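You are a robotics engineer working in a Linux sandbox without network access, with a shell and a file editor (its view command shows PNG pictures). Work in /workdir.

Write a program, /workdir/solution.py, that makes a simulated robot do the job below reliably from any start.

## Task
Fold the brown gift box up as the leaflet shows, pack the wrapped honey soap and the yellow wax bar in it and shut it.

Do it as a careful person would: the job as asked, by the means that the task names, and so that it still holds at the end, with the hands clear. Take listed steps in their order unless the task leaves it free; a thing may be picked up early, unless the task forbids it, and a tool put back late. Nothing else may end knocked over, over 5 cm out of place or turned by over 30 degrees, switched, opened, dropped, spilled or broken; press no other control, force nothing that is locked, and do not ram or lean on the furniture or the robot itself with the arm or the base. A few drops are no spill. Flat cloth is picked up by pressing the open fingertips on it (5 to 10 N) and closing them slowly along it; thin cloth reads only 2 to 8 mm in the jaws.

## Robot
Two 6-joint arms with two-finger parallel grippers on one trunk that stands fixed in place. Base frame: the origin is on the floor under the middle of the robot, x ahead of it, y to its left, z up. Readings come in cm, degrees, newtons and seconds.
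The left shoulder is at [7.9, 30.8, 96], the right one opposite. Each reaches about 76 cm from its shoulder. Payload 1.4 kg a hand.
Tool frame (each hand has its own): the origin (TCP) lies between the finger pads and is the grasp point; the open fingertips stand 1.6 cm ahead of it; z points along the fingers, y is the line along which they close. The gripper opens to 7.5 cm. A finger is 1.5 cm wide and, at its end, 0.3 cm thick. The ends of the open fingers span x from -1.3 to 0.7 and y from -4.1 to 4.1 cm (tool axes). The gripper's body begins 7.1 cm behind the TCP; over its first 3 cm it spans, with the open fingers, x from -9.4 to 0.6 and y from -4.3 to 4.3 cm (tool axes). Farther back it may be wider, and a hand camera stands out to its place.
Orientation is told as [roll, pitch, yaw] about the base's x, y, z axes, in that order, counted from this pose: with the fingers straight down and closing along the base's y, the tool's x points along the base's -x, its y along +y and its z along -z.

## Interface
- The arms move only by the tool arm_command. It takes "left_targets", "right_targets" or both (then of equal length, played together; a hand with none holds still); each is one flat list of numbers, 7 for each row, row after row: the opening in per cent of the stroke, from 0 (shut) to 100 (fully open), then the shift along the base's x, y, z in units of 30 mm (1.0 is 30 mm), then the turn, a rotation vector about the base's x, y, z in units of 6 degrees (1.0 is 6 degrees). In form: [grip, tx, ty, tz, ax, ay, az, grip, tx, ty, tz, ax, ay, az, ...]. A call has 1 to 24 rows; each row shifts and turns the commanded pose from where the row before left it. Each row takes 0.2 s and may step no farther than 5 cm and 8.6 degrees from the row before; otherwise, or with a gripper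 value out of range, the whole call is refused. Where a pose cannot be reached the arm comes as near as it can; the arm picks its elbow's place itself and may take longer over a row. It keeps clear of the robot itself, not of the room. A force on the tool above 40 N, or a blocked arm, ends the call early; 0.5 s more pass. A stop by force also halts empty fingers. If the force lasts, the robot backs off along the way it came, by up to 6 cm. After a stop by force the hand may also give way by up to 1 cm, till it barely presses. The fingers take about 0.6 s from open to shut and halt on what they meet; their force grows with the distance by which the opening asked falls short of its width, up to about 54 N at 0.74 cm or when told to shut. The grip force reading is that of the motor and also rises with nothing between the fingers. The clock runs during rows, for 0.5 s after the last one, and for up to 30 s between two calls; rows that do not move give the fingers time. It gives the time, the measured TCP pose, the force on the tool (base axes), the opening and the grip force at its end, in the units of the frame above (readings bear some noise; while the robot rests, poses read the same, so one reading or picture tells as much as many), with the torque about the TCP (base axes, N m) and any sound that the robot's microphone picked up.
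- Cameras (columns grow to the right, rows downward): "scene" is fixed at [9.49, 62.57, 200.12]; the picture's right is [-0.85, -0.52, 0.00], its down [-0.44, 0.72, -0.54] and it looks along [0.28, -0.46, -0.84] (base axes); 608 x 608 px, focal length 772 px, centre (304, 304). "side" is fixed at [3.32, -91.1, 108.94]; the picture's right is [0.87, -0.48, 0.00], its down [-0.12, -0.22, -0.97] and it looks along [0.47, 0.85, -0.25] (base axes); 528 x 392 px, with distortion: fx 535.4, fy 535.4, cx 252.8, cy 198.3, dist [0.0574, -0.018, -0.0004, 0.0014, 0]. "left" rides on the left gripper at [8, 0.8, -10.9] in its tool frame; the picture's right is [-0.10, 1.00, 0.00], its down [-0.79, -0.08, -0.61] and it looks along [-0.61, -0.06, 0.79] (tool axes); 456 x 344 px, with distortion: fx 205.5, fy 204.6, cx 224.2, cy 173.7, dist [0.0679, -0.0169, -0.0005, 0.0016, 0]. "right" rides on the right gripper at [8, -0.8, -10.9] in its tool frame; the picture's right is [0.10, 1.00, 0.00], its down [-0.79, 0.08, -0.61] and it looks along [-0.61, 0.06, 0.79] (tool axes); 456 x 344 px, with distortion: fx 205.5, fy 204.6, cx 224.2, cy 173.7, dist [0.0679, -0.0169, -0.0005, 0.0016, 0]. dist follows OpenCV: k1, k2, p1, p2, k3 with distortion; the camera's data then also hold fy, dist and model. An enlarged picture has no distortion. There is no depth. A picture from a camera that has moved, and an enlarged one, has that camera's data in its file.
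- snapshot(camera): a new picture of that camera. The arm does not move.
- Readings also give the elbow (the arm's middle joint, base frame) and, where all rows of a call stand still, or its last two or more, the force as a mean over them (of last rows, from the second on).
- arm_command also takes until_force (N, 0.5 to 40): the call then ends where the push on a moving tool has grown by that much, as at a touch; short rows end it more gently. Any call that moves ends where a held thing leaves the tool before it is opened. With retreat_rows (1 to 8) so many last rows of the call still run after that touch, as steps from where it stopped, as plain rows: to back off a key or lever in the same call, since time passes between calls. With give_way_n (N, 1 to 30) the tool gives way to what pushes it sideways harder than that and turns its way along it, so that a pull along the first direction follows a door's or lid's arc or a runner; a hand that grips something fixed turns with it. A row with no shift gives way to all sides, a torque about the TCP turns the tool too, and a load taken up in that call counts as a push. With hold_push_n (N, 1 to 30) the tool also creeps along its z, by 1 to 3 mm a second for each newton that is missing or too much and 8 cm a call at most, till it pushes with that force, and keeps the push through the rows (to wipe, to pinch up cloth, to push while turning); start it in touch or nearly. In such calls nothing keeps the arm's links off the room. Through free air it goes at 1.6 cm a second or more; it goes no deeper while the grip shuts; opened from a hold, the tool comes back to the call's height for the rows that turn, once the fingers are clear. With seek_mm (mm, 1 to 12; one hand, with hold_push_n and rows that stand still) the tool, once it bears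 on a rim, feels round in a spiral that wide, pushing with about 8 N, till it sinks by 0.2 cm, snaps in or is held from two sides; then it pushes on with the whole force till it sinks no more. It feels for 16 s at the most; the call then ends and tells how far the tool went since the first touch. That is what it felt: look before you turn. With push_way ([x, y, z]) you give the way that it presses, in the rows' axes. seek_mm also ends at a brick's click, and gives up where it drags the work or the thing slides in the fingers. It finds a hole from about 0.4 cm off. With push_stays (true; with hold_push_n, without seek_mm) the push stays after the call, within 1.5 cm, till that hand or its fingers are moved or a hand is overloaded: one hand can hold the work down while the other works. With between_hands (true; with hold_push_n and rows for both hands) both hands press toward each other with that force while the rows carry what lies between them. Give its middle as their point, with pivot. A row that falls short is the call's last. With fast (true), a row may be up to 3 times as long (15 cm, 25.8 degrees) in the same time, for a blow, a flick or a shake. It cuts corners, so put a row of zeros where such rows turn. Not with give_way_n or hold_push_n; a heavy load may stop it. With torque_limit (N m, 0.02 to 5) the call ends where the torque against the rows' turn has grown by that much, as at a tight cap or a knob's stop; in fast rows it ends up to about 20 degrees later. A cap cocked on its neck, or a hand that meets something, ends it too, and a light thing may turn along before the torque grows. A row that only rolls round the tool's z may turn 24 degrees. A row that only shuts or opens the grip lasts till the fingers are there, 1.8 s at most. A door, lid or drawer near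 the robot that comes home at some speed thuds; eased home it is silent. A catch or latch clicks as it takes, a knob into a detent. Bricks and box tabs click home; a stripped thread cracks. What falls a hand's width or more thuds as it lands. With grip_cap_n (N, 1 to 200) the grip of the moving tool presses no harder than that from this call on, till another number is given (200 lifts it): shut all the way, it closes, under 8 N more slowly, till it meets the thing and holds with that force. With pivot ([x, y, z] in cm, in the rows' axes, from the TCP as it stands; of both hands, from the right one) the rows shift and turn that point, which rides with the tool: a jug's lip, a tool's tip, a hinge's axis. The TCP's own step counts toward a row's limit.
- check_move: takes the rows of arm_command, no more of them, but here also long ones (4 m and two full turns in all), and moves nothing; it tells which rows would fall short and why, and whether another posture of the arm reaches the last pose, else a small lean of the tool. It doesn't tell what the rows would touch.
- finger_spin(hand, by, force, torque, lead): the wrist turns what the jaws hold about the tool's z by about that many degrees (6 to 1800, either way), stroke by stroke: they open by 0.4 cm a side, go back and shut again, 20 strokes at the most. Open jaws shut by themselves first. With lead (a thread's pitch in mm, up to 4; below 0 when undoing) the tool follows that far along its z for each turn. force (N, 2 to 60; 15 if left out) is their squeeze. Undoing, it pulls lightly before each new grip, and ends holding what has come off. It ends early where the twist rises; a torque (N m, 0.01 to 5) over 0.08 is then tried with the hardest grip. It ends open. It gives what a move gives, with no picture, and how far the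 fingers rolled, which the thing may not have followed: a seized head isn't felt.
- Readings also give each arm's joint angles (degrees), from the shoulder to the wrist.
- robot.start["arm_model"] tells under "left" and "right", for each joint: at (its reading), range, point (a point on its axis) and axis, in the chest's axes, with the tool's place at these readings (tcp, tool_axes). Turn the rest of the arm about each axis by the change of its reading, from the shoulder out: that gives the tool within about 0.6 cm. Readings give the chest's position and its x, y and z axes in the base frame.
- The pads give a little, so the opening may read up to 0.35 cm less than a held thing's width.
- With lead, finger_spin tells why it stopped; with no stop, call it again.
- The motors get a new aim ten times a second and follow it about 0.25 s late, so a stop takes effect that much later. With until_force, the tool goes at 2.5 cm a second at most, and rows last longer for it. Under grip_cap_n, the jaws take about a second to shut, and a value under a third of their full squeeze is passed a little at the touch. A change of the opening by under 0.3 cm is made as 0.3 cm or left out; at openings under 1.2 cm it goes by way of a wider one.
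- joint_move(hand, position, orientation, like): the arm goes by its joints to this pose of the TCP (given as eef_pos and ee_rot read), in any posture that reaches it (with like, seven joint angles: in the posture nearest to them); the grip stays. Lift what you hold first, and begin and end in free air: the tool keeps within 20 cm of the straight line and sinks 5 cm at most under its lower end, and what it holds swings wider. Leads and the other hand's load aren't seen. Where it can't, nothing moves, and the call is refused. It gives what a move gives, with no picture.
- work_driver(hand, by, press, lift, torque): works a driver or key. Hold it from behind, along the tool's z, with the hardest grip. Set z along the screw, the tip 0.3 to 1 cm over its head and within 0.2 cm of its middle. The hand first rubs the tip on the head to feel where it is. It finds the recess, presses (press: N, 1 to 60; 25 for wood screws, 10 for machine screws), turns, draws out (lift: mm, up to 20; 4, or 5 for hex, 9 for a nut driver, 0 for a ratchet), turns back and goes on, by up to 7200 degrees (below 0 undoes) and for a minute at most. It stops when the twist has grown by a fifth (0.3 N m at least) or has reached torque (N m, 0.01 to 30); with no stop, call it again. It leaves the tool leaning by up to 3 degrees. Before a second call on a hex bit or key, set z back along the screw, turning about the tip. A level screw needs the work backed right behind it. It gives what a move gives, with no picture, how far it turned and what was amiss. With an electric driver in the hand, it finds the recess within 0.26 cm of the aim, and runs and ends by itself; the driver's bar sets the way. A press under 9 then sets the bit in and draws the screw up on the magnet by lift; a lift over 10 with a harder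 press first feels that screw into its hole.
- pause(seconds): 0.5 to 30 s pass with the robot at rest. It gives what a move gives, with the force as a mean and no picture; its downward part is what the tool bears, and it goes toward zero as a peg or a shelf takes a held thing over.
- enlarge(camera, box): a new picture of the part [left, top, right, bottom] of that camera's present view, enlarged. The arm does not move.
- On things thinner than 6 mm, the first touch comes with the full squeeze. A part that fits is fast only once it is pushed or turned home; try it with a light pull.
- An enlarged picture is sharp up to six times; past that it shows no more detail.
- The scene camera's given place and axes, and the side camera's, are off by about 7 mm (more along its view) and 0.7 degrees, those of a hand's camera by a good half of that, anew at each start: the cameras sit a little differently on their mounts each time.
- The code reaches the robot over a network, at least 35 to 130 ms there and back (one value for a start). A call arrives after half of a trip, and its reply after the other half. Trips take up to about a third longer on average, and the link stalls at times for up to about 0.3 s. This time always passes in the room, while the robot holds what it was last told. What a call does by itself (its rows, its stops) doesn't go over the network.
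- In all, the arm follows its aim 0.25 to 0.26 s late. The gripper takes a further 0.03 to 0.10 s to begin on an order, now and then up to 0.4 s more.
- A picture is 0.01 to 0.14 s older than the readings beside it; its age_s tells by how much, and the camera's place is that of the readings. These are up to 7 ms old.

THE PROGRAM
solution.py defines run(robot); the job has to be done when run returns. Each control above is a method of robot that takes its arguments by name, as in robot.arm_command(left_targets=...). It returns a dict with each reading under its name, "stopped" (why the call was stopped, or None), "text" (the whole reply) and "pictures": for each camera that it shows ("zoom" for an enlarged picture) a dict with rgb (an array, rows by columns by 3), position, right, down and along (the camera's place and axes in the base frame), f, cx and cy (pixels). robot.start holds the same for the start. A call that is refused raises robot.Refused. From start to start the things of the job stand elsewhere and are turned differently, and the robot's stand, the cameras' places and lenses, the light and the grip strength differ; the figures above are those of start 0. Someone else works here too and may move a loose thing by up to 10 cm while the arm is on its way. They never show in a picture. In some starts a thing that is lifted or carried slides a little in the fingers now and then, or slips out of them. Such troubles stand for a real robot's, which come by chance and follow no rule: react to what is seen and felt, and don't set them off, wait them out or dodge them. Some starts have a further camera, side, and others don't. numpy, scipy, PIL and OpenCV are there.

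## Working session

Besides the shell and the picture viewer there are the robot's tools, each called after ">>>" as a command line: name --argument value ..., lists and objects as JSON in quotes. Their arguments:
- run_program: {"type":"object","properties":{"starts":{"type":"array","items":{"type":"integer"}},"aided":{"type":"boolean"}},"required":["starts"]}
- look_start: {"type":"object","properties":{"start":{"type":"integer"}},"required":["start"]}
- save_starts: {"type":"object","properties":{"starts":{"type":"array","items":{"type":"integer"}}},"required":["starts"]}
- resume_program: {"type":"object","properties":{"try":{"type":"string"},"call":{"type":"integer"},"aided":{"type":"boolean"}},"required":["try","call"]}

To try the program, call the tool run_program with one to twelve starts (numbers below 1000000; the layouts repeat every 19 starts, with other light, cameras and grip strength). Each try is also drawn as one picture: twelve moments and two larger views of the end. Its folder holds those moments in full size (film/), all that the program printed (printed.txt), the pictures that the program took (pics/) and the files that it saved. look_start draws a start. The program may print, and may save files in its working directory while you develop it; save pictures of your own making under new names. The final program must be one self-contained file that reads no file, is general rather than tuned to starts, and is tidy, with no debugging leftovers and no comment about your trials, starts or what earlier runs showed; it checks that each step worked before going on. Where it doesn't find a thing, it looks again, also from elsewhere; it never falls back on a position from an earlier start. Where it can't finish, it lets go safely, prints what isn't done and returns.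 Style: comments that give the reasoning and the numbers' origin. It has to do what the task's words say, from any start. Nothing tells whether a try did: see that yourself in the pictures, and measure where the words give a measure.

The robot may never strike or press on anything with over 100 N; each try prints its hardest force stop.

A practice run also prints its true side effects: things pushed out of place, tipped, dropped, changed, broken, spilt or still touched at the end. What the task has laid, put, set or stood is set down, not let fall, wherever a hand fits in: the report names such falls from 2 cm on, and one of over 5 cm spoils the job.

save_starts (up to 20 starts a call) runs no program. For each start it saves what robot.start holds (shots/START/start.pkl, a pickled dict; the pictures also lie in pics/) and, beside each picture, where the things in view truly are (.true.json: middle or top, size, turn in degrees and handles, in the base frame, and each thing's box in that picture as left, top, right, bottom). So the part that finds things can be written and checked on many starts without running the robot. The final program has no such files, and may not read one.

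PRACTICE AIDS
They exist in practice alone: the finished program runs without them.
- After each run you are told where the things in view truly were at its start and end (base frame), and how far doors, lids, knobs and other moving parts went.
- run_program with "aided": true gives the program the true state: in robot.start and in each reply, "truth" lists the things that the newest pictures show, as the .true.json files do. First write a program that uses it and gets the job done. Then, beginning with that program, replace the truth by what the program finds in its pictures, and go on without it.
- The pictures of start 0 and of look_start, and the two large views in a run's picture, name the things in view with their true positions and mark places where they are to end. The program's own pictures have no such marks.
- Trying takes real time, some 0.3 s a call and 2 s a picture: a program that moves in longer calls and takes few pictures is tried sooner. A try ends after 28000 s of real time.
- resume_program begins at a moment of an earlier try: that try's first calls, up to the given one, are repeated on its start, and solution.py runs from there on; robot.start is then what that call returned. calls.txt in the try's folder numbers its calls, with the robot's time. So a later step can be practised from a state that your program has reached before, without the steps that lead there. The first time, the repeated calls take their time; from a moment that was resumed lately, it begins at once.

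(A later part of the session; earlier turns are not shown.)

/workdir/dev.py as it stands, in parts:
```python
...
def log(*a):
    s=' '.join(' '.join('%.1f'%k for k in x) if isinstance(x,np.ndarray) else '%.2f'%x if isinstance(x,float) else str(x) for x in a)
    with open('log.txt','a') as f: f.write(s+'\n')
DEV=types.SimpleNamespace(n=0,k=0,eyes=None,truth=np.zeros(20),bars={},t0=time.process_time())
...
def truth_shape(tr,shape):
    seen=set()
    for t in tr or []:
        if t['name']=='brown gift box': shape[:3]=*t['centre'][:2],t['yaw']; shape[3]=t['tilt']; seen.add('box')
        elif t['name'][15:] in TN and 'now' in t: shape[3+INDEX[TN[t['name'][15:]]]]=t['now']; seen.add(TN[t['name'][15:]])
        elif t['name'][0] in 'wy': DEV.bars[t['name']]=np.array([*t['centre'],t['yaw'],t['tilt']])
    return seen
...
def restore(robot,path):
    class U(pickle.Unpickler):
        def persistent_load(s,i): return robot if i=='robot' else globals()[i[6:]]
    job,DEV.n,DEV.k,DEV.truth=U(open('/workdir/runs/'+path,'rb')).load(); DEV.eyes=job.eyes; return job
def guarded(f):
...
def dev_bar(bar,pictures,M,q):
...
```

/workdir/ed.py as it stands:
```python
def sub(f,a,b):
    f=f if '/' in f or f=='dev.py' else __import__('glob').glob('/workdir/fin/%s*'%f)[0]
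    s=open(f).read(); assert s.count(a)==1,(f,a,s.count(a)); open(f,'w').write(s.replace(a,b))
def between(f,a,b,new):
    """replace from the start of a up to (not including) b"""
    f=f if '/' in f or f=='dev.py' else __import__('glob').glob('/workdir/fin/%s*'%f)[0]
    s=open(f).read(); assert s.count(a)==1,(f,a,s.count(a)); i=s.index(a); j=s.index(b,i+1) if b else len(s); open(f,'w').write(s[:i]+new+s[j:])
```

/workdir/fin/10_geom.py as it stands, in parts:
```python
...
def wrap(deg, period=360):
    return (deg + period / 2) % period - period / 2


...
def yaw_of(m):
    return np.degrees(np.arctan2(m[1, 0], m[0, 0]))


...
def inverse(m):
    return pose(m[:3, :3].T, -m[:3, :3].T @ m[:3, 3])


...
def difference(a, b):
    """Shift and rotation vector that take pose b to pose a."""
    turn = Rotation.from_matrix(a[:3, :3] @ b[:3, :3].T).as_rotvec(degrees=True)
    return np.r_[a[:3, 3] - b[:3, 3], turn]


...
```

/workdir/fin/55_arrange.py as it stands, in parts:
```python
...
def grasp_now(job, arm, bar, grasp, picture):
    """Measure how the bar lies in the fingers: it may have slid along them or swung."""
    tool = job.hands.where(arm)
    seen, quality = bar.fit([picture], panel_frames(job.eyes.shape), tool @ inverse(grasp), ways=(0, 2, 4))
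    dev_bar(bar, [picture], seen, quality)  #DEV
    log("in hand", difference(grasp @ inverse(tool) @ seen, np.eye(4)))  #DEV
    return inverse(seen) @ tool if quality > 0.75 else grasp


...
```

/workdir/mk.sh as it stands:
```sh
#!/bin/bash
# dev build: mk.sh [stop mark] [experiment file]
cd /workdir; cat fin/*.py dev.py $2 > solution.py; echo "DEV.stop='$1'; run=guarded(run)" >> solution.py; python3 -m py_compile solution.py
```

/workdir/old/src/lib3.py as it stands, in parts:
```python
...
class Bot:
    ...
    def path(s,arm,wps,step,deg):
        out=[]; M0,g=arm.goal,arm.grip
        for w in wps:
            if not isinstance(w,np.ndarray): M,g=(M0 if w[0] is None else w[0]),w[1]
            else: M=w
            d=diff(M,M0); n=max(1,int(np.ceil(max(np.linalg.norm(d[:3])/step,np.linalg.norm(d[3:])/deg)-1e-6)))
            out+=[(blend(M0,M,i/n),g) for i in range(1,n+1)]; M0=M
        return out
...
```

```bash
cd /workdir; python3 - <<'E'
import sys; sys.path.insert(0,'/workdir')
from ed import *
sub('55','''    dev_bar(bar, [picture], seen, quality)  #DEV
    log("in hand", difference(grasp @ inverse(tool) @ seen, np.eye(4)))  #DEV
    return inverse(seen) @ tool if quality > 0.75 else grasp
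''','''    dev_held(bar, picture, tool, grasp, seen, quality)  #DEV
    return grasp
''')
E
cat >> dev.py <<'E'
def dev_held(bar,p,tool,grasp,seen,q):
    truth_shape(p.truth,DEV.truth); t=DEV.bars.get('wrapped honey soap' if bar.name=='soap' else 'yellow wax bar'); M=tool@inverse(grasp)
    log('held',DEV.n,bar.name[:4],'true-nominal',t[:3]-M[:3,3],'yaw %.0f tilt %d'%(wrap(t[3]-yaw_of(M),180),t[4]))
    pickle.dump(dict(rgb=p.rgb,eye=p.eye,f=p.f,cx=p.centre[0],cy=p.centre[1],tool=tool,grasp=grasp,t=t,name=bar.name,cloth=DEV.eyes.cloth[p.camera],shape=DEV.eyes.shape),open('held%04d.pkl'%DEV.n,'wb'))
E
./mk.sh
cat > st.sh <<'E'
#!/bin/bash
# st.sh [run]: per start: retries, mishaps, last mark
n=${1:-$(ls -d /workdir/runs/* | tail -1 | sed 's/.*runs\///; s/_.*//')}; for d in /workdir/runs/${n}_*; do echo "== $(basename $d) $(grep MARK $d/log.txt | tail -1)"; grep -E '^STEP .* [1-9]$|MISHAP|GAVE UP|>>|recount|Error|PEEK end' $d/log.txt | grep -v 'heard: *a* *click' | sed '/^PEEK/s/ [RL]\(frea\|baea\|ou\)=\(89\|90\|91\)//g; /^PEEK/s/ [RL]\(to=8[1-4]\|in=9[5-8]\)//g' | cut -c1-${W:-170}; done
E
chmod +x st.sh
```

```text
(no output)
```

>>> run_program --starts '[100,101,102,103,104,105,106,107]' --aided true

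```text
start 100: the program ran to its end; ended at 986 s after 638 calls; force stops 0; side effects: none; picture: runs/076_start100/film.png
truly, at the start (base frame, cm): brown gift box middle [55.5, 0.4, 74.1], turned 64.0 degrees; wrapped honey soap middle [54.9, 22.2, 75.0], turned 21.0 degrees; brown gift box inside top [55.1, 0.5, 74.3], turned 64.0 degrees; yellow wax bar middle [42.7, -31.6, 74.8], turned 129.0 degrees; brown gift box left inner wall middle [47.0, -17.1, 74.1], turned to 0.0 degrees (shut 90.0, open 0.0); brown gift box left wall top middle [48.5, -14.0, 74.1], turned to 0.0 degrees (shut 90.0, open 0.0); brown gift box left back ear middle [42.9, -6.2, 74.1], turned to 0.0 degrees (shut 90.0, open 0.0); brown gift box left lid wing middle [35.6, -1.7, 74.1], turned to 0.0 degrees (shut 90.0, open 0.0); brown gift box left outer wall middle [50.0, -10.9, 74.1], turned to -0.0 degrees (shut 90.0, open 0.0); brown gift box left front ear middle [58.1, -13.5, 74.1], turned to -0.0 degrees (shut 90.0, open 0.0); brown gift box back wall middle [47.8, 4.1, 74.1], turned to -0.0 degrees (shut 90.0, open 0.0); brown gift box lid middle [40.2, 7.8, 74.1], turned to -0.0 degrees (shut 90.0, open 0.0); brown gift box tuck flap middle [33.0, 11.3, 74.1], turned to -0.0 degrees (shut 90.0, open 0.0); brown gift box front wall middle [63.1, -3.3, 74.1], turned to 0.0 degrees (shut 90.0, open 0.0); brown gift box right lid wing middle [44.8, 17.2, 74.1], turned to 0.0 degrees (shut 90.0, open 0.0); brown gift box right back ear middle [52.9, 14.3, 74.1], turned to 0.0 degrees (shut 90.0, open 0.0)
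truly, at the end (base frame, cm): brown gift box middle [37.0, 0.8, 74.1], turned -89.0 degrees; wrapped honey soap middle [38.6, 38.9, 75.0], turned 0.0 degrees; brown gift box inside top [37.4, 0.8, 74.3], turned -89.0 degrees; yellow wax bar middle [39.2, -38.3, 74.8], turned -180.0 degrees; brown gift box left inner wall middle [36.5, 20.2, 74.2], turned to -0.0 degrees (shut 90.0, open 0.0); brown gift box right inner wall middle [37.3, -12.6, 81.1], turned to 50.2 degrees (shut 90.0, open 0.0); brown gift box right wall top middle [37.3, -13.9, 78.0], turned to 32.0 degrees (shut 90.0, open 0.0); brown gift box left wall top middle [36.6, 16.8, 74.2], turned to -0.0 degrees (shut 90.0, open 0.0); brown gift box left lid wing middle [44.2, 11.5, 85.5], turned to 0.1 degrees (shut 90.0, open 0.0); brown gift box right lid wing middle [44.7, -9.5, 85.5], turned to 1.4 degrees (shut 90.0, open 0.0); brown gift box left outer wall middle [36.7, 13.3, 74.2], turned to 0.1 degrees (shut 90.0, open 0.0); brown gift box left front ear middle [33.3, 9.8, 77.4], turned to 88.6 degrees (shut 90.0, open 0.0); brown gift box right outer wall middle [37.3, -11.2, 75.9], turned to 34.2 degrees (shut 90.0, open 0.0); brown gift box left back ear middle [40.4, 10.1, 77.6], turned to 83.2 degrees (shut 90.0, open 0.0); brown gift box right front ear middle [33.8, -8.3, 77.4], turned to 88.9 degrees (shut 90.0, open 0.0); brown gift box right back ear middle [40.9, -8.4, 77.6], turned to 82.8 degrees (shut 90.0, open 0.0)
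truly, parts that move: brown gift box left inner wall turns from 90 (shut) to 0 (open) degrees: 0 at the start, 0 to 0 on the way, -0 at the end; brown gift box left wall top turns from 90 (shut) to 0 (open) degrees: 0 at the start, 0 to 0 on the way, -0 at the end; brown gift box left back ear turns from 90 (shut) to 0 (open) degrees: 0 at the start, -7.8 to 140.1 on the way, 83.2 at the end; brown gift box left lid wing turns from 90 (shut) to 0 (open) degrees: 0 at the start, 0 to 0.1 on the way, 0.1 at the end; brown gift box left outer wall turns from 90 (shut) to 0 (open) degrees: -0 at the start, -0.7 to 0.2 on the way, 0.1 at the end; brown gift box left front ear turns from 90 (shut) to 0 (open) degrees: -0 at the start, -6.1 to 148.7 on the way, 88.6 at the end; brown gift box back wall turns from 90 (shut) to 0 (open) degrees: -0 at the start, -0 to 138.7 on the way, 79 at the end; brown gift box lid turns from 90 (shut) to 0 (open) degrees: -0 at the start, -0.9 to 12.4 on the way, 0.9 at the end
Trying to lay the blank out: the wax bar was not found.
Not done: could not lock the right side; the steps after that were left undone.

start 101: the program ran to its end; ended at 1137 s after 687 calls; force stops 0; side effects: none; picture: runs/076_start101/film.png
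truly, at the start (base frame, cm): brown gift box middle [39.5, 9.1, 74.1], turned -88.0 degrees; wrapped honey soap middle [51.4, 29.1, 75.0], turned -164.0 degrees; brown gift box inside top [39.9, 9.1, 74.3], turned -88.0 degrees; yellow wax bar middle [60.0, -10.8, 74.8], turned -43.0 degrees; brown gift box left front ear middle [30.7, 20.2, 74.1], turned to -0.0 degrees (shut 90.0, open 0.0); brown gift box left wall top middle [39.0, 25.1, 74.1], turned to 0.0 degrees (shut 90.0, open 0.0); brown gift box left inner wall middle [38.9, 28.5, 74.1], turned to 0.0 degrees (shut 90.0, open 0.0); brown gift box left outer wall middle [39.1, 21.6, 74.1], turned to -0.0 degrees (shut 90.0, open 0.0); brown gift box front wall middle [30.9, 8.8, 74.1], turned to 0.0 degrees (shut 90.0, open 0.0); brown gift box left back ear middle [47.5, 20.7, 74.1], turned to 0.0 degrees (shut 90.0, open 0.0); brown gift box back wall middle [48.0, 9.4, 74.1], turned to -0.0 degrees (shut 90.0, open 0.0); brown gift box left lid wing middle [56.1, 20.1, 74.1], turned to 0.0 degrees (shut 90.0, open 0.0); brown gift box right front ear middle [31.4, -2.5, 74.1], turned to -0.0 degrees (shut 90.0, open 0.0); brown gift box right outer wall middle [39.8, -3.4, 74.1], turned to -0.0 degrees (shut 90.0, open 0.0); brown gift box lid middle [56.4, 9.6, 74.1], turned to -0.0 degrees (shut 90.0, open 0.0); brown gift box right back ear middle [48.2, -2.0, 74.1], turned to 0.0 degrees (shut 90.0, open 0.0)
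truly, at the end (base frame, cm): brown gift box middle [36.5, 0.8, 74.1], turned -89.0 degrees; wrapped honey soap middle [37.0, 3.4, 75.3], turned -178.0 degrees; brown gift box inside top [36.9, 0.8, 74.3], turned -89.0 degrees; yellow wax bar middle [37.5, -2.6, 75.1], turned 2.0 degrees; brown gift box left wall top middle [36.4, 9.8, 80.5], turned to 84.2 degrees (shut 90.0, open 0.0); brown gift box right wall top middle [36.6, -8.3, 80.5], turned to 82.0 degrees (shut 90.0, open 0.0); brown gift box left outer wall middle [36.4, 10.1, 77.3], turned to 89.6 degrees (shut 90.0, open 0.0); brown gift box left front ear middle [33.4, 9.7, 77.2], turned to 89.5 degrees (shut 90.0, open 0.0); brown gift box left inner wall middle [36.4, 9.4, 77.4], turned to 95.1 degrees (shut 90.0, open 0.0); brown gift box left back ear middle [39.4, 9.8, 77.1], turned to 89.5 degrees (shut 90.0, open 0.0); brown gift box right outer wall middle [36.6, -8.6, 77.3], turned to 89.6 degrees (shut 90.0, open 0.0); brown gift box right front ear middle [33.6, -8.3, 77.2], turned to 89.5 degrees (shut 90.0, open 0.0); brown gift box left lid wing middle [36.5, 8.4, 78.0], turned to 102.9 degrees (shut 90.0, open 0.0); brown gift box right inner wall middle [36.6, -7.9, 77.4], turned to 97.3 degrees (shut 90.0, open 0.0); brown gift box right back ear middle [39.6, -8.2, 77.1], turned to 89.5 degrees (shut 90.0, open 0.0); brown gift box right lid wing middle [36.7, -7.0, 77.9], turned to 101.4 degrees (shut 90.0, open 0.0)
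truly, parts that move: brown gift box left front ear turns from 90 (shut) to 0 (open) degrees: -0 at the start, -7.6 to 148.1 on the way, 89.5 at the end; brown gift box left wall top turns from 90 (shut) to 0 (open) degrees: 0 at the start, -0.4 to 99.3 on the way, 84.2 at the end; brown gift box left inner wall turns from 90 (shut) to 0 (open) degrees: 0 at the start, -0.3 to 108.5 on the way, 95.1 at the end; brown gift box left outer wall turns from 90 (shut) to 0 (open) degrees: -0 at the start, -0.1 to 90.4 on the way, 89.6 at the end; brown gift box front wall turns from 90 (shut) to 0 (open) degrees: 0 at the start, 0 to 138.6 on the way, 89.3 at the end; brown gift box left back ear turns from 90 (shut) to 0 (open) degrees: 0 at the start, -9.3 to 140.9 on the way, 89.5 at the end; brown gift box back wall turns from 90 (shut) to 0 (open) degrees: -0 at the start, -0.1 to 139.4 on the way, 91.1 at the end; brown gift box left lid wing turns from 90 (shut) to 0 (open) degrees: 0 at the start, 0 to 171.7 on the way, 102.9 at the end
The box is folded, packed and shut.

start 102: the program ran to its end; ended at 1131 s after 823 calls; force stops 3, the hardest at 40 N; side effects: none; picture: runs/076_start102/film.png
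truly, at the start (base frame, cm): brown gift box middle [45.3, 1.1, 74.1], turned -137.0 degrees; wrapped honey soap middle [45.3, 24.6, 75.0], turned 4.0 degrees; brown gift box inside top [45.6, 0.8, 74.3], turned -137.0 degrees; yellow wax bar middle [41.9, -31.4, 74.8], turned 127.0 degrees; brown gift box right inner wall middle [31.2, -12.2, 74.1], turned to 0.0 degrees (shut 90.0, open 0.0); brown gift box right wall top middle [33.7, -9.9, 74.1], turned to 0.0 degrees (shut 90.0, open 0.0); brown gift box right outer wall middle [36.2, -7.5, 74.1], turned to -0.0 degrees (shut 90.0, open 0.0); brown gift box right front ear middle [31.3, -0.6, 74.1], turned to -0.0 degrees (shut 90.0, open 0.0); brown gift box right back ear middle [42.8, -12.8, 74.1], turned to 0.0 degrees (shut 90.0, open 0.0); brown gift box right lid wing middle [49.3, -18.4, 74.1], turned to 0.0 degrees (shut 90.0, open 0.0); brown gift box front wall middle [39.5, 7.3, 74.1], turned to 0.0 degrees (shut 90.0, open 0.0); brown gift box back wall middle [51.2, -5.1, 74.1], turned to -0.0 degrees (shut 90.0, open 0.0); brown gift box lid middle [56.9, -11.2, 74.1], turned to -0.0 degrees (shut 90.0, open 0.0); brown gift box tuck flap middle [62.4, -17.0, 74.1], turned to -0.0 degrees (shut 90.0, open 0.0); brown gift box left front ear middle [47.8, 15.0, 74.1], turned to -0.0 degrees (shut 90.0, open 0.0); brown gift box left outer wall middle [54.4, 9.7, 74.1], turned to -0.0 degrees (shut 90.0, open 0.0)
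truly, at the end (base frame, cm): brown gift box middle [36.0, -7.8, 74.1], turned -96.0 degrees; wrapped honey soap middle [36.8, -11.2, 75.3], turned -3.0 degrees; brown gift box inside top [36.4, -7.9, 74.3], turned -96.0 degrees; yellow wax bar middle [35.3, -5.5, 75.1], turned 174.0 degrees; brown gift box right lid wing middle [40.1, -18.8, 85.7], turned to 1.0 degrees (shut 90.0, open 0.0); brown gift box right wall top middle [35.0, -16.8, 80.5], turned to 81.0 degrees (shut 90.0, open 0.0); brown gift box right outer wall middle [35.0, -17.1, 77.3], turned to 89.6 degrees (shut 90.0, open 0.0); brown gift box right back ear middle [38.0, -17.1, 77.2], turned to 89.5 degrees (shut 90.0, open 0.0); brown gift box right inner wall middle [35.1, -16.4, 77.5], turned to 98.3 degrees (shut 90.0, open 0.0); brown gift box right front ear middle [32.0, -16.4, 77.2], turned to 89.5 degrees (shut 90.0, open 0.0); brown gift box tuck flap middle [40.2, -8.3, 93.5], turned to 20.9 degrees (shut 90.0, open 0.0); brown gift box lid middle [41.3, -8.4, 85.7], turned to 1.0 degrees (shut 90.0, open 0.0); brown gift box back wall middle [41.4, -8.4, 77.3], turned to 89.9 degrees (shut 90.0, open 0.0); brown gift box front wall middle [30.6, -7.2, 77.3], turned to 89.7 degrees (shut 90.0, open 0.0); brown gift box left lid wing middle [42.4, 2.1, 85.7], turned to 0.1 degrees (shut 90.0, open 0.0); brown gift box left wall top middle [37.0, 1.2, 80.5], turned to 88.8 degrees (shut 90.0, open 0.0)
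truly, parts that move: brown gift box right inner wall turns from 90 (shut) to 0 (open) degrees: 0 at the start, 0 to 109.9 on the way, 98.3 at the end; brown gift box right wall top turns from 90 (shut) to 0 (open) degrees: 0 at the start, 0 to 84.6 on the way, 81 at the end; brown gift box right outer wall turns from 90 (shut) to 0 (open) degrees: -0 at the start, -0.8 to 90.4 on the way, 89.6 at the end; brown gift box right front ear turns from 90 (shut) to 0 (open) degrees: -0 at the start, -5.1 to 148.8 on the way, 89.5 at the end; brown gift box right back ear turns from 90 (shut) to 0 (open) degrees: 0 at the start, -9.1 to 139.6 on the way, 89.5 at the end; brown gift box right lid wing turns from 90 (shut) to 0 (open) degrees: 0 at the start, 0 to 4.5 on the way, 1 at the end; brown gift box front wall turns from 90 (shut) to 0 (open) degrees: 0 at the start, 0 to 137.3 on the way, 89.7 at the end; brown gift box back wall turns from 90 (shut) to 0 (open) degrees: -0 at the start, -0.1 to 139.3 on the way, 89.9 at the end
Trying to pack the wax bar: the move was stopped: stopped in row 1 (right hand): the force on the tool passed its limit at 40 N (the readings are from after the stop); the commanded pose is now the measured one.
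Trying to pack the wax bar: the move was stopped: stopped in row 1 (left hand): the force on the tool passed its limit at 40 N (the readings are from after the stop); the commanded pose is now the measured one.
Trying to pack the wax bar: the move was stopped: stopped in row 1 (left hand): the force on the tool passed its limit at 40 N (the readings are from after the stop); the commanded pose is now the measured one.
Trying to pack the wax bar: the wax bar was not found.
Not done: could not pack the wax bar; the steps after that were left undone.

start 103: the program ran to its end; ended at 403 s after 401 calls; force stops 1, the hardest at 40 N; side effects: none; picture: runs/076_start103/film.png
truly, at the start (base frame, cm): brown gift box middle [35.2, 5.3, 74.1], turned 145.0 degrees; wrapped honey soap middle [23.9, 24.6, 75.0], turned 136.0 degrees; brown gift box inside top [35.0, 5.0, 74.3], turned 145.0 degrees; yellow wax bar middle [34.9, -36.4, 74.8], turned 172.0 degrees; brown gift box right front ear middle [30.6, 18.7, 74.1], turned to -0.0 degrees (shut 90.0, open 0.0); brown gift box front wall middle [40.0, 12.3, 74.1], turned to 0.0 degrees (shut 90.0, open 0.0); brown gift box left lid wing middle [34.3, -14.6, 74.1], turned to 0.0 degrees (shut 90.0, open 0.0); brown gift box right outer wall middle [24.9, 12.4, 74.1], turned to -0.0 degrees (shut 90.0, open 0.0); brown gift box lid middle [25.6, -8.6, 74.1], turned to -0.0 degrees (shut 90.0, open 0.0); brown gift box right wall top middle [22.0, 14.4, 74.1], turned to -0.0 degrees (shut 90.0, open 0.0); brown gift box tuck flap middle [21.1, -15.3, 74.1], turned to -0.0 degrees (shut 90.0, open 0.0); brown gift box right inner wall middle [19.2, 16.3, 74.1], turned to 0.0 degrees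 (shut 90.0, open 0.0); brown gift box left back ear middle [39.8, -8.1, 74.1], turned to 0.0 degrees (shut 90.0, open 0.0); brown gift box back wall middle [30.4, -1.7, 74.1], turned to -0.0 degrees (shut 90.0, open 0.0); brown gift box right back ear middle [21.1, 4.8, 74.1], turned to 0.0 degrees (shut 90.0, open 0.0); brown gift box left front ear middle [49.4, 5.8, 74.1], turned to -0.0 degrees (shut 90.0, open 0.0)
truly, at the end (base frame, cm): brown gift box middle [35.2, 5.3, 74.1], turned 145.0 degrees; wrapped honey soap middle [23.9, 24.6, 75.0], turned 136.0 degrees; brown gift box inside top [35.0, 5.0, 74.3], turned 145.0 degrees; yellow wax bar middle [34.9, -36.4, 74.8], turned 172.0 degrees; brown gift box right front ear middle [30.6, 18.7, 74.1], turned to -0.0 degrees (shut 90.0, open 0.0); brown gift box left lid wing middle [34.3, -14.6, 74.1], turned to 0.0 degrees (shut 90.0, open 0.0); brown gift box front wall middle [40.0, 12.3, 74.1], turned to 0.0 degrees (shut 90.0, open 0.0); brown gift box tuck flap middle [21.1, -15.3, 74.1], turned to -0.0 degrees (shut 90.0, open 0.0); brown gift box right inner wall middle [19.2, 16.3, 74.1], turned to 0.0 degrees (shut 90.0, open 0.0); brown gift box right wall top middle [22.0, 14.4, 74.1], turned to -0.0 degrees (shut 90.0, open 0.0); brown gift box right outer wall middle [24.9, 12.4, 74.1], turned to -0.0 degrees (shut 90.0, open 0.0); brown gift box left back ear middle [39.8, -8.1, 74.1], turned to 0.0 degrees (shut 90.0, open 0.0); brown gift box lid middle [25.6, -8.6, 74.1], turned to -0.0 degrees (shut 90.0, open 0.0); brown gift box left front ear middle [49.4, 5.8, 74.1], turned to -0.0 degrees (shut 90.0, open 0.0); brown gift box right back ear middle [21.1, 4.8, 74.1], turned to 0.0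 degrees (shut 90.0, open 0.0); brown gift box back wall middle [30.4, -1.7, 74.1], turned to -0.0 degrees (shut 90.0, open 0.0)
truly, parts that move: brown gift box right front ear turns from 90 (shut) to 0 (open) degrees: -0 at the start, -0 to -0 on the way, -0 at the end; brown gift box front wall turns from 90 (shut) to 0 (open) degrees: 0 at the start, 0 to 0 on the way, 0 at the end; brown gift box left lid wing turns from 90 (shut) to 0 (open) degrees: 0 at the start, 0 to 0 on the way, 0 at the end; brown gift box right outer wall turns from 90 (shut) to 0 (open) degrees: -0 at the start, -0 to -0 on the way, -0 at the end; brown gift box lid turns from 90 (shut) to 0 (open) degrees: -0 at the start, -0 to -0 on the way, -0 at the end; brown gift box right wall top turns from 90 (shut) to 0 (open) degrees: -0 at the start, -0 to -0 on the way, -0 at the end; brown gift box tuck flap turns from 90 (shut) to 0 (open) degrees: -0 at the start, -0 to -0 on the way, -0 at the end; brown gift box right inner wall turns from 90 (shut) to 0 (open) degrees: 0 at the start, 0 to 0 on the way, 0 at the end
Trying to lay the blank out: the move was stopped: stopped in row 5 (left hand): the force on the tool passed its limit at 40 N (the readings are from after the stop); the commanded pose is now the measured one.
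Trying to lay the blank out: the soap could not be gripped.
Trying to lay the blank out: the soap could not be gripped.
Trying to lay the blank out: the left hand cannot reach [71. 30. 84.].
Trying to lay the blank out: the soap was not found.
Not done: could not lay the blank out; the steps after that were left undone.

start 104: the program ran to its end; ended at 1196 s after 732 calls; force stops 1, the hardest at 40 N; side effects: none; picture: runs/076_start104/film.png
truly, at the start (base frame, cm): brown gift box middle [36.1, 0.3, 74.1], turned -53.0 degrees; wrapped honey soap middle [36.4, 22.3, 75.0], turned 19.0 degrees; brown gift box inside top [36.4, 0.6, 74.3], turned -53.0 degrees; yellow wax bar middle [28.7, -21.8, 74.8], turned -19.0 degrees; brown gift box right front ear middle [36.2, -13.8, 74.1], turned to -0.0 degrees (shut 90.0, open 0.0); brown gift box front wall middle [29.3, -4.8, 74.1], turned to 0.0 degrees (shut 90.0, open 0.0); brown gift box right outer wall middle [43.6, -9.7, 74.1], turned to -0.0 degrees (shut 90.0, open 0.0); brown gift box right wall top middle [45.7, -12.4, 74.1], turned to 0.0 degrees (shut 90.0, open 0.0); brown gift box right inner wall middle [47.8, -15.2, 74.1], turned to 0.0 degrees (shut 90.0, open 0.0); brown gift box left front ear middle [22.5, 4.4, 74.1], turned to -0.0 degrees (shut 90.0, open 0.0); brown gift box right back ear middle [49.7, -3.7, 74.1], turned to 0.0 degrees (shut 90.0, open 0.0); brown gift box back wall middle [42.9, 5.5, 74.1], turned to -0.0 degrees (shut 90.0, open 0.0); brown gift box left outer wall middle [28.6, 10.3, 74.1], turned to -0.0 degrees (shut 90.0, open 0.0); brown gift box left wall top middle [26.5, 13.1, 74.1], turned to 0.0 degrees (shut 90.0, open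 0.0); brown gift box left back ear middle [36.0, 14.5, 74.1], turned to 0.0 degrees (shut 90.0, open 0.0); brown gift box left inner wall middle [24.4, 15.8, 74.1], turned to 0.0 degrees (shut 90.0, open 0.0)
truly, at the end (base frame, cm): brown gift box middle [37.7, 0.0, 74.1], turned -90.0 degrees; wrapped honey soap middle [38.6, 2.8, 75.3], turned 1.0 degrees; brown gift box inside top [38.1, 0.0, 74.3], turned -90.0 degrees; yellow wax bar middle [38.2, -3.5, 75.1], turned -1.0 degrees; brown gift box right wall top middle [37.7, -9.0, 80.5], turned to 81.9 degrees (shut 90.0, open 0.0); brown gift box left wall top middle [37.7, 9.0, 80.5], turned to 87.7 degrees (shut 90.0, open 0.0); brown gift box right outer wall middle [37.7, -9.3, 77.3], turned to 89.6 degrees (shut 90.0, open 0.0); brown gift box right front ear middle [34.7, -9.0, 77.2], turned to 89.5 degrees (shut 90.0, open 0.0); brown gift box left outer wall middle [37.7, 9.4, 77.3], turned to 89.6 degrees (shut 90.0, open 0.0); brown gift box left front ear middle [34.6, 9.0, 77.2], turned to 89.5 degrees (shut 90.0, open 0.0); brown gift box right inner wall middle [37.7, -8.6, 77.4], turned to 97.4 degrees (shut 90.0, open 0.0); brown gift box left inner wall middle [37.7, 8.6, 77.4], turned to 91.7 degrees (shut 90.0, open 0.0); brown gift box right back ear middle [40.7, -9.0, 77.1], turned to 89.5 degrees (shut 90.0, open 0.0); brown gift box left back ear middle [40.6, 9.0, 77.1], turned to 89.5 degrees (shut 90.0, open 0.0); brown gift box right lid wing middle [37.8, -7.7, 78.0], turned to 102.9 degrees (shut 90.0, open 0.0); brown gift box left lid wing middle [37.8, 7.8, 77.9], turned to 100.8 degrees (shut 90.0, open 0.0)
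truly, parts that move: brown gift box right front ear turns from 90 (shut) to 0 (open) degrees: -0 at the start, -7 to 147.2 on the way, 89.5 at the end; brown gift box front wall turns from 90 (shut) to 0 (open) degrees: 0 at the start, 0 to 138.3 on the way, 89.4 at the end; brown gift box right outer wall turns from 90 (shut) to 0 (open) degrees: -0 at the start, -0 to 90.4 on the way, 89.6 at the end; brown gift box right wall top turns from 90 (shut) to 0 (open) degrees: 0 at the start, 0 to 87.5 on the way, 81.9 at the end; brown gift box right inner wall turns from 90 (shut) to 0 (open) degrees: 0 at the start, 0 to 112.2 on the way, 97.4 at the end; brown gift box left front ear turns from 90 (shut) to 0 (open) degrees: -0 at the start, -7 to 147.9 on the way, 89.5 at the end; brown gift box right back ear turns from 90 (shut) to 0 (open) degrees: 0 at the start, -9.3 to 143.6 on the way, 89.5 at the end; brown gift box back wall turns from 90 (shut) to 0 (open) degrees: -0 at the start, -0 to 139.4 on the way, 91 at the end
Trying to lay the blank out: the move was stopped: stopped in row 23 (left hand): the force on the tool passed its limit at 40 N (the readings are from after the stop); the commanded pose is now the measured one.
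The box is folded, packed and shut.

start 105: the program ran to its end; ended at 894 s after 511 calls; force stops 0; side effects: none; picture: runs/076_start105/film.png
truly, at the start (base frame, cm): brown gift box middle [39.4, -8.2, 74.1], turned -35.0 degrees; wrapped honey soap middle [35.3, 37.8, 75.0], turned 149.0 degrees; brown gift box inside top [39.6, -7.8, 74.3], turned -35.0 degrees; yellow wax bar middle [39.8, -30.2, 74.8], turned 74.0 degrees; brown gift box right front ear middle [43.9, -21.6, 74.1], turned to -0.0 degrees (shut 90.0, open 0.0); brown gift box front wall middle [34.5, -15.1, 74.1], turned to 0.0 degrees (shut 90.0, open 0.0); brown gift box left back ear middle [34.9, 5.3, 74.1], turned to 0.0 degrees (shut 90.0, open 0.0); brown gift box left lid wing middle [40.5, 11.8, 74.1], turned to 0.0 degrees (shut 90.0, open 0.0); brown gift box left inner wall middle [23.5, 3.0, 74.1], turned to 0.0 degrees (shut 90.0, open 0.0); brown gift box left wall top middle [26.3, 1.0, 74.1], turned to 0.0 degrees (shut 90.0, open 0.0); brown gift box left outer wall middle [29.2, -1.0, 74.1], turned to -0.0 degrees (shut 90.0, open 0.0); brown gift box right outer wall middle [49.7, -15.3, 74.1], turned to -0.0 degrees (shut 90.0, open 0.0); brown gift box right wall top middle [52.5, -17.3, 74.1], turned to 0.0 degrees (shut 90.0, open 0.0); brown gift box left front ear middle [25.3, -8.5, 74.1], turned to -0.0 degrees (shut 90.0, open 0.0); brown gift box right inner wall middle [55.3, -19.3, 74.1], turned to 0.0 degrees (shut 90.0, open 0.0); brown gift box back wall middle [44.3, -1.1, 74.1], turned to -0.0 degrees (shut 90.0, open 0.0)
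truly, at the end (base frame, cm): brown gift box middle [38.3, 0.8, 74.1], turned -89.0 degrees; wrapped honey soap middle [40.3, 38.6, 75.0], turned -180.0 degrees; brown gift box inside top [38.7, 0.8, 74.3], turned -89.0 degrees; yellow wax bar middle [40.9, -38.5, 74.8], turned 0.0 degrees; brown gift box left lid wing middle [43.9, 11.4, 85.7], turned to 0.4 degrees (shut 90.0, open 0.0); brown gift box right lid wing middle [44.3, -9.6, 85.7], turned to 1.3 degrees (shut 90.0, open 0.0); brown gift box left wall top middle [38.1, 9.8, 80.6], turned to 69.8 degrees (shut 90.0, open 0.0); brown gift box right wall top middle [38.5, -8.2, 80.5], turned to 83.5 degrees (shut 90.0, open 0.0); brown gift box left outer wall middle [38.1, 10.1, 77.3], turned to 89.8 degrees (shut 90.0, open 0.0); brown gift box left front ear middle [35.1, 9.8, 77.2], turned to 89.5 degrees (shut 90.0, open 0.0); brown gift box left inner wall middle [38.1, 9.4, 77.6], turned to 108.1 degrees (shut 90.0, open 0.0); brown gift box right outer wall middle [38.5, -8.6, 77.3], turned to 89.6 degrees (shut 90.0, open 0.0); brown gift box left back ear middle [41.2, 9.9, 77.2], turned to 89.5 degrees (shut 90.0, open 0.0); brown gift box right front ear middle [35.4, -8.3, 77.2], turned to 89.5 degrees (shut 90.0, open 0.0); brown gift box right inner wall middle [38.5, -7.8, 77.4], turned to 95.8 degrees (shut 90.0, open 0.0); brown gift box right back ear middle [41.6, -8.2, 77.2], turned to 89.5 degrees (shut 90.0, open 0.0)
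truly, parts that move: brown gift box right front ear turns from 90 (shut) to 0 (open) degrees: -0 at the start, -7.3 to 146.8 on the way, 89.5 at the end; brown gift box front wall turns from 90 (shut) to 0 (open) degrees: 0 at the start, 0 to 138.4 on the way, 89.7 at the end; brown gift box left back ear turns from 90 (shut) to 0 (open) degrees: 0 at the start, -10 to 139.7 on the way, 89.5 at the end; brown gift box left lid wing turns from 90 (shut) to 0 (open) degrees: 0 at the start, 0 to 0.7 on the way, 0.4 at the end; brown gift box left inner wall turns from 90 (shut) to 0 (open) degrees: 0 at the start, 0 to 111.6 on the way, 108.1 at the end; brown gift box left wall top turns from 90 (shut) to 0 (open) degrees: 0 at the start, 0 to 98.4 on the way, 69.8 at the end; brown gift box left outer wall turns from 90 (shut) to 0 (open) degrees: -0 at the start, -0 to 90.4 on the way, 89.8 at the end; brown gift box right outer wall turns from 90 (shut) to 0 (open) degrees: -0 at the start, -0 to 90.4 on the way, 89.6 at the end
Not done: could not lock the left side; the steps after that were left undone.

start 106: the program ran to its end; ended at 1126 s after 684 calls; force stops 0; side effects: none; picture: runs/076_start106/film.png
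truly, at the start (base frame, cm): brown gift box middle [48.9, 9.2, 74.1], turned 172.0 degrees; wrapped honey soap middle [34.1, 23.1, 75.0], turned -101.0 degrees; brown gift box inside top [48.8, 8.8, 74.3], turned 172.0 degrees; yellow wax bar middle [34.7, -20.4, 74.8], turned -13.0 degrees; brown gift box right front ear middle [38.7, 19.1, 74.1], turned to -0.0 degrees (shut 90.0, open 0.0); brown gift box right wall top middle [33.0, 11.4, 74.1], turned to 0.0 degrees (shut 90.0, open 0.0); brown gift box right inner wall middle [29.6, 11.8, 74.1], turned to 0.0 degrees (shut 90.0, open 0.0); brown gift box right outer wall middle [36.5, 10.9, 74.1], turned to -0.0 degrees (shut 90.0, open 0.0); brown gift box right lid wing middle [36.2, -6.2, 74.1], turned to 0.0 degrees (shut 90.0, open 0.0); brown gift box right back ear middle [36.5, 2.4, 74.1], turned to 0.0 degrees (shut 90.0, open 0.0); brown gift box front wall middle [50.0, 17.7, 74.1], turned to 0.0 degrees (shut 90.0, open 0.0); brown gift box lid middle [46.6, -7.6, 74.1], turned to -0.0 degrees (shut 90.0, open 0.0); brown gift box tuck flap middle [45.5, -15.5, 74.1], turned to -0.0 degrees (shut 90.0, open 0.0); brown gift box back wall middle [47.7, 0.7, 74.1], turned to -0.0 degrees (shut 90.0, open 0.0); brown gift box left front ear middle [61.3, 16.0, 74.1], turned to -0.0 degrees (shut 90.0, open 0.0); brown gift box left lid wing middle [57.0, -9.0, 74.1], turned to 0.0 degrees (shut 90.0, open 0.0)
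truly, at the end (base frame, cm): brown gift box middle [38.1, -0.3, 74.1], turned -92.0 degrees; wrapped honey soap middle [38.5, 2.7, 75.3], turned 178.0 degrees; brown gift box inside top [38.5, -0.3, 74.3], turned -92.0 degrees; yellow wax bar middle [38.6, -3.8, 75.1], turned -1.0 degrees; brown gift box left wall top middle [38.4, 8.7, 80.5], turned to 84.4 degrees (shut 90.0, open 0.0); brown gift box right wall top middle [37.9, -9.3, 80.5], turned to 79.8 degrees (shut 90.0, open 0.0); brown gift box left outer wall middle [38.4, 9.1, 77.3], turned to 89.6 degrees (shut 90.0, open 0.0); brown gift box left front ear middle [35.3, 8.8, 77.2], turned to 89.5 degrees (shut 90.0, open 0.0); brown gift box right outer wall middle [37.8, -9.6, 77.3], turned to 89.6 degrees (shut 90.0, open 0.0); brown gift box left inner wall middle [38.4, 8.4, 77.4], turned to 94.9 degrees (shut 90.0, open 0.0); brown gift box right front ear middle [34.8, -9.2, 77.2], turned to 89.5 degrees (shut 90.0, open 0.0); brown gift box left back ear middle [41.3, 8.6, 77.1], turned to 89.5 degrees (shut 90.0, open 0.0); brown gift box right inner wall middle [37.9, -8.9, 77.5], turned to 99.5 degrees (shut 90.0, open 0.0); brown gift box left lid wing middle [38.5, 7.5, 77.9], turned to 101.3 degrees (shut 90.0, open 0.0); brown gift box right back ear middle [40.8, -9.4, 77.1], turned to 89.5 degrees (shut 90.0, open 0.0); brown gift box right lid wing middle [38.0, -8.0, 78.0], turned to 103.0 degrees (shut 90.0, open 0.0)
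truly, parts that move: brown gift box right front ear turns from 90 (shut) to 0 (open) degrees: -0 at the start, -4.2 to 148.9 on the way, 89.5 at the end; brown gift box right wall top turns from 90 (shut) to 0 (open) degrees: 0 at the start, -0.3 to 81.8 on the way, 79.8 at the end; brown gift box right inner wall turns from 90 (shut) to 0 (open) degrees: 0 at the start, -0.2 to 109.7 on the way, 99.5 at the end; brown gift box right outer wall turns from 90 (shut) to 0 (open) degrees: -0 at the start, -0.6 to 90.4 on the way, 89.6 at the end; brown gift box right lid wing turns from 90 (shut) to 0 (open) degrees: 0 at the start, 0 to 172 on the way, 103 at the end; brown gift box right back ear turns from 90 (shut) to 0 (open) degrees: 0 at the start, -8.4 to 140.9 on the way, 89.5 at the end; brown gift box front wall turns from 90 (shut) to 0 (open) degrees: 0 at the start, 0 to 136.8 on the way, 89.2 at the end; brown gift box lid turns from 90 (shut) to 0 (open) degrees: -0 at the start, -5.7 to 91.4 on the way, 91.4 at the end
The box is folded, packed and shut.

start 107: the program ran to its end; ended at 1134 s after 665 calls; force stops 0; side effects: none; picture: runs/076_start107/film.png
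truly, at the start (base frame, cm): brown gift box middle [36.1, 12.3, 74.1], turned 79.0 degrees; wrapped honey soap middle [51.8, 46.3, 75.0], turned 100.0 degrees; brown gift box inside top [35.7, 12.4, 74.3], turned 79.0 degrees; yellow wax bar middle [45.2, -20.5, 74.8], turned 93.0 degrees; brown gift box right back ear middle [30.1, 25.1, 74.1], turned to 0.0 degrees (shut 90.0, open 0.0); brown gift box right outer wall middle [38.6, 24.6, 74.1], turned to -0.0 degrees (shut 90.0, open 0.0); brown gift box right wall top middle [39.2, 28.0, 74.1], turned to 0.0 degrees (shut 90.0, open 0.0); brown gift box right lid wing middle [21.5, 26.0, 74.1], turned to 0.0 degrees (shut 90.0, open 0.0); brown gift box back wall middle [27.7, 14.0, 74.1], turned to -0.0 degrees (shut 90.0, open 0.0); brown gift box right inner wall middle [39.9, 31.4, 74.1], turned to 0.0 degrees (shut 90.0, open 0.0); brown gift box lid middle [19.5, 15.6, 74.1], turned to -0.0 degrees (shut 90.0, open 0.0); brown gift box right front ear middle [46.6, 21.9, 74.1], turned to -0.0 degrees (shut 90.0, open 0.0); brown gift box front wall middle [44.5, 10.7, 74.1], turned to 0.0 degrees (shut 90.0, open 0.0); brown gift box tuck flap middle [11.6, 17.2, 74.1], turned to -0.0 degrees (shut 90.0, open 0.0); brown gift box left back ear middle [25.6, 2.8, 74.1], turned to 0.0 degrees (shut 90.0, open 0.0); brown gift box left lid wing middle [17.4, 5.3, 74.1], turned to 0.0 degrees (shut 90.0, open 0.0)
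truly, at the end (base frame, cm): brown gift box middle [37.4, 0.0, 74.1], turned -90.0 degrees; wrapped honey soap middle [37.9, 2.8, 75.3], turned 179.0 degrees; brown gift box inside top [37.8, 0.0, 74.3], turned -90.0 degrees; yellow wax bar middle [38.0, -3.3, 75.1], turned -178.0 degrees; brown gift box left wall top middle [37.4, 9.1, 80.5], turned to 84.0 degrees (shut 90.0, open 0.0); brown gift box right wall top middle [37.4, -9.0, 80.5], turned to 81.8 degrees (shut 90.0, open 0.0); brown gift box left outer wall middle [37.4, 9.4, 77.3], turned to 89.6 degrees (shut 90.0, open 0.0); brown gift box left front ear middle [34.3, 9.1, 77.2], turned to 89.5 degrees (shut 90.0, open 0.0); brown gift box right outer wall middle [37.3, -9.3, 77.3], turned to 89.6 degrees (shut 90.0, open 0.0); brown gift box left inner wall middle [37.4, 8.7, 77.4], turned to 95.3 degrees (shut 90.0, open 0.0); brown gift box right front ear middle [34.3, -9.0, 77.2], turned to 89.5 degrees (shut 90.0, open 0.0); brown gift box left back ear middle [40.3, 9.0, 77.1], turned to 89.5 degrees (shut 90.0, open 0.0); brown gift box right inner wall middle [37.4, -8.6, 77.5], turned to 97.5 degrees (shut 90.0, open 0.0); brown gift box left lid wing middle [37.5, 7.8, 77.9], turned to 100.2 degrees (shut 90.0, open 0.0); brown gift box right back ear middle [40.3, -9.0, 77.1], turned to 89.5 degrees (shut 90.0, open 0.0); brown gift box right lid wing middle [37.5, -7.6, 78.0], turned to 102.7 degrees (shut 90.0, open 0.0)
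truly, parts that move: brown gift box right back ear turns from 90 (shut) to 0 (open) degrees: 0 at the start, -9.9 to 141.4 on the way, 89.5 at the end; brown gift box right outer wall turns from 90 (shut) to 0 (open) degrees: -0 at the start, -0 to 90.4 on the way, 89.6 at the end; brown gift box right wall top turns from 90 (shut) to 0 (open) degrees: 0 at the start, 0 to 89.8 on the way, 81.8 at the end; brown gift box right lid wing turns from 90 (shut) to 0 (open) degrees: 0 at the start, 0 to 171.6 on the way, 102.7 at the end; brown gift box back wall turns from 90 (shut) to 0 (open) degrees: -0 at the start, -0.1 to 139.7 on the way, 91.2 at the end; brown gift box right inner wall turns from 90 (shut) to 0 (open) degrees: 0 at the start, 0 to 111.6 on the way, 97.5 at the end; brown gift box lid turns from 90 (shut) to 0 (open) degrees: -0 at the start, -5 to 91.3 on the way, 91.3 at the end; brown gift box right front ear turns from 90 (shut) to 0 (open) degrees: -0 at the start, -8.4 to 145.6 on the way, 89.5 at the end
The box is folded, packed and shut.
```

```bash
cd /workdir; ./st.sh; grep -h "^held" runs/076*/log.txt | awk '{if ($5>1||$5<-1||$6>1||$6<-1||$7>.5||$7<-.5||$11>3) print}'
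```

```text
== 076_start100 MARK ears call 412 t 665.10 cpu 29
MISHAP 116 the wax bar was not found
STEP lay the blank out 1
STEP lock the right side 1
STEP lock the right side 2
STEP lock the right side 3
STEP lock the right side 4
GAVE UP lock the right side
== 076_start101 MARK shut call 687 t 1137.10 cpu 40
PEEK end 687 36.5 0.8 -89.0 0.0 Rwi=101 Lwi=103
== 076_start102 MARK soap call 485 t 782.50 cpu 37
  >> 372 stopped in row 1 (right hand): the held thing left the tool; the commanded pose is now the measured one
recount right 0.2 0.2 0.3
recount left 0.0 -0.2 0.1
  >> 533 stopped in row 1 (right hand): the force on the tool passed its limit at 40 N (the readings are from after the stop); the commanded pose is now the measured one
MISHAP 533 the move was stopped: stopped in row 1 (right hand): the force on the tool passed its limit at 40 N (the readings are from after the stop); the commanded pose 
recount left -0.0 -0.0 0.1
recount right 0.1 -0.2 0.2
STEP pack the wax bar 1
  >> 568 the left forearm leant on something, up to 5 N
  >> 572 stopped in row 1 (left hand): the force on the tool passed its limit at 40 N (the readings are from after the stop); the commanded pose is now the measured one
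MISHAP 572 the move was stopped: stopped in row 1 (left hand): the force on the tool passed its limit at 40 N (the readings are from after the stop); the commanded pose i
recount left -0.1 0.2 0.3
recount right 0.0 -0.1 0.1
STEP pack the wax bar 2
  >> 663 stopped in row 1 (left hand): the force on the tool passed its limit at 40 N (the readings are from after the stop); the commanded pose is now the measured one
MISHAP 663 the move was stopped: stopped in row 1 (left hand): the force on the tool passed its limit at 40 N (the readings are from after the stop); the commanded pose i
recount left 0.6 -0.4 0.4
recount right 0.0 -0.0 -0.0
STEP pack the wax bar 3
MISHAP 739 the wax bar was not found
STEP pack the wax bar 4
GAVE UP pack the wax bar
== 076_start103 
  >> 55 stopped in row 5 (left hand): the force on the tool passed its limit at 40 N (the readings are from after the stop); the commanded pose is now the measured one
MISHAP 55 the move was stopped: stopped in row 5 (left hand): the force on the tool passed its limit at 40 N (the readings are from after the stop); the commanded pose is
  >> 61 left hand out of reach, approached as far as the arm can: row 11 (row 11: the arm can't take that pose from this posture; short by 0.8 cm and 0.0 degrees)
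recount left -0.1 -0.3 -0.9
recount right 0.0 -0.0 0.1
STEP lay the blank out 1
MISHAP 151 the soap could not be gripped
STEP lay the blank out 2
MISHAP 240 the soap could not be gripped
STEP lay the blank out 3
MISHAP 307 the left hand cannot reach [71. 30. 84.]
STEP lay the blank out 4
MISHAP 390 the soap was not found
GAVE UP lay the blank out
== 076_start104 MARK shut call 732 t 1195.40 cpu 47
  >> 109 stopped in row 23 (left hand): the force on the tool passed its limit at 40 N (the readings are from after the stop); the commanded pose is now the measured one
MISHAP 109 the move was stopped: stopped in row 23 (left hand): the force on the tool passed its limit at 40 N (the readings are from after the stop); the commanded pose 
recount left -0.0 0.0 0.1
recount right -0.1 -0.4 -0.1
STEP lay the blank out 1
  >> 439 stopped in row 1 (right hand): the held thing left the tool; the commanded pose is now the measured one
recount right 0.0 0.3 -0.1
recount left 0.2 -0.1 0.5
PEEK end 732 37.7 0.0 -90.0 0.0 Rwi=103 Lto=88 Lin=92 Lwi=101
== 076_start105 MARK right call 422 t 751.30 cpu 30
STEP lock the left side 1
STEP lock the left side 2
STEP lock the left side 3
STEP lock the left side 4
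GAVE UP lock the left side
== 076_start106 MARK shut call 684 t 1126.10 cpu 39
PEEK end 684 38.1 -0.3 -92.0 0.0 Rto=80 Rin=100 Rwi=103 Lwi=101
== 076_start107 MARK shut call 665 t 1133.90 cpu 44
  >> 352 stopped in row 1 (right hand): the held thing left the tool; the commanded pose is now the measured one
recount right 0.3 -0.1 0.1
recount left 0.3 -0.2 0.3
PEEK end 665 37.4 0.0 -90.0 0.0 Rwi=103 Lwi=100
held 67 soap true-nominal -1.3 -0.0 0.4 yaw -1 tilt 1
held 67 soap true-nominal 0.1 -0.1 0.6 yaw -0 tilt 1
held 543 soap true-nominal -0.3 -0.5 -0.8 yaw -1 tilt 2
held 66 soap true-nominal 1.3 -1.0 0.2 yaw 0 tilt 1
held 461 soap true-nominal 1.1 -0.8 -0.0 yaw -2 tilt 0
held 526 wax  true-nominal 1.4 -0.6 0.1 yaw -0 tilt 1
```

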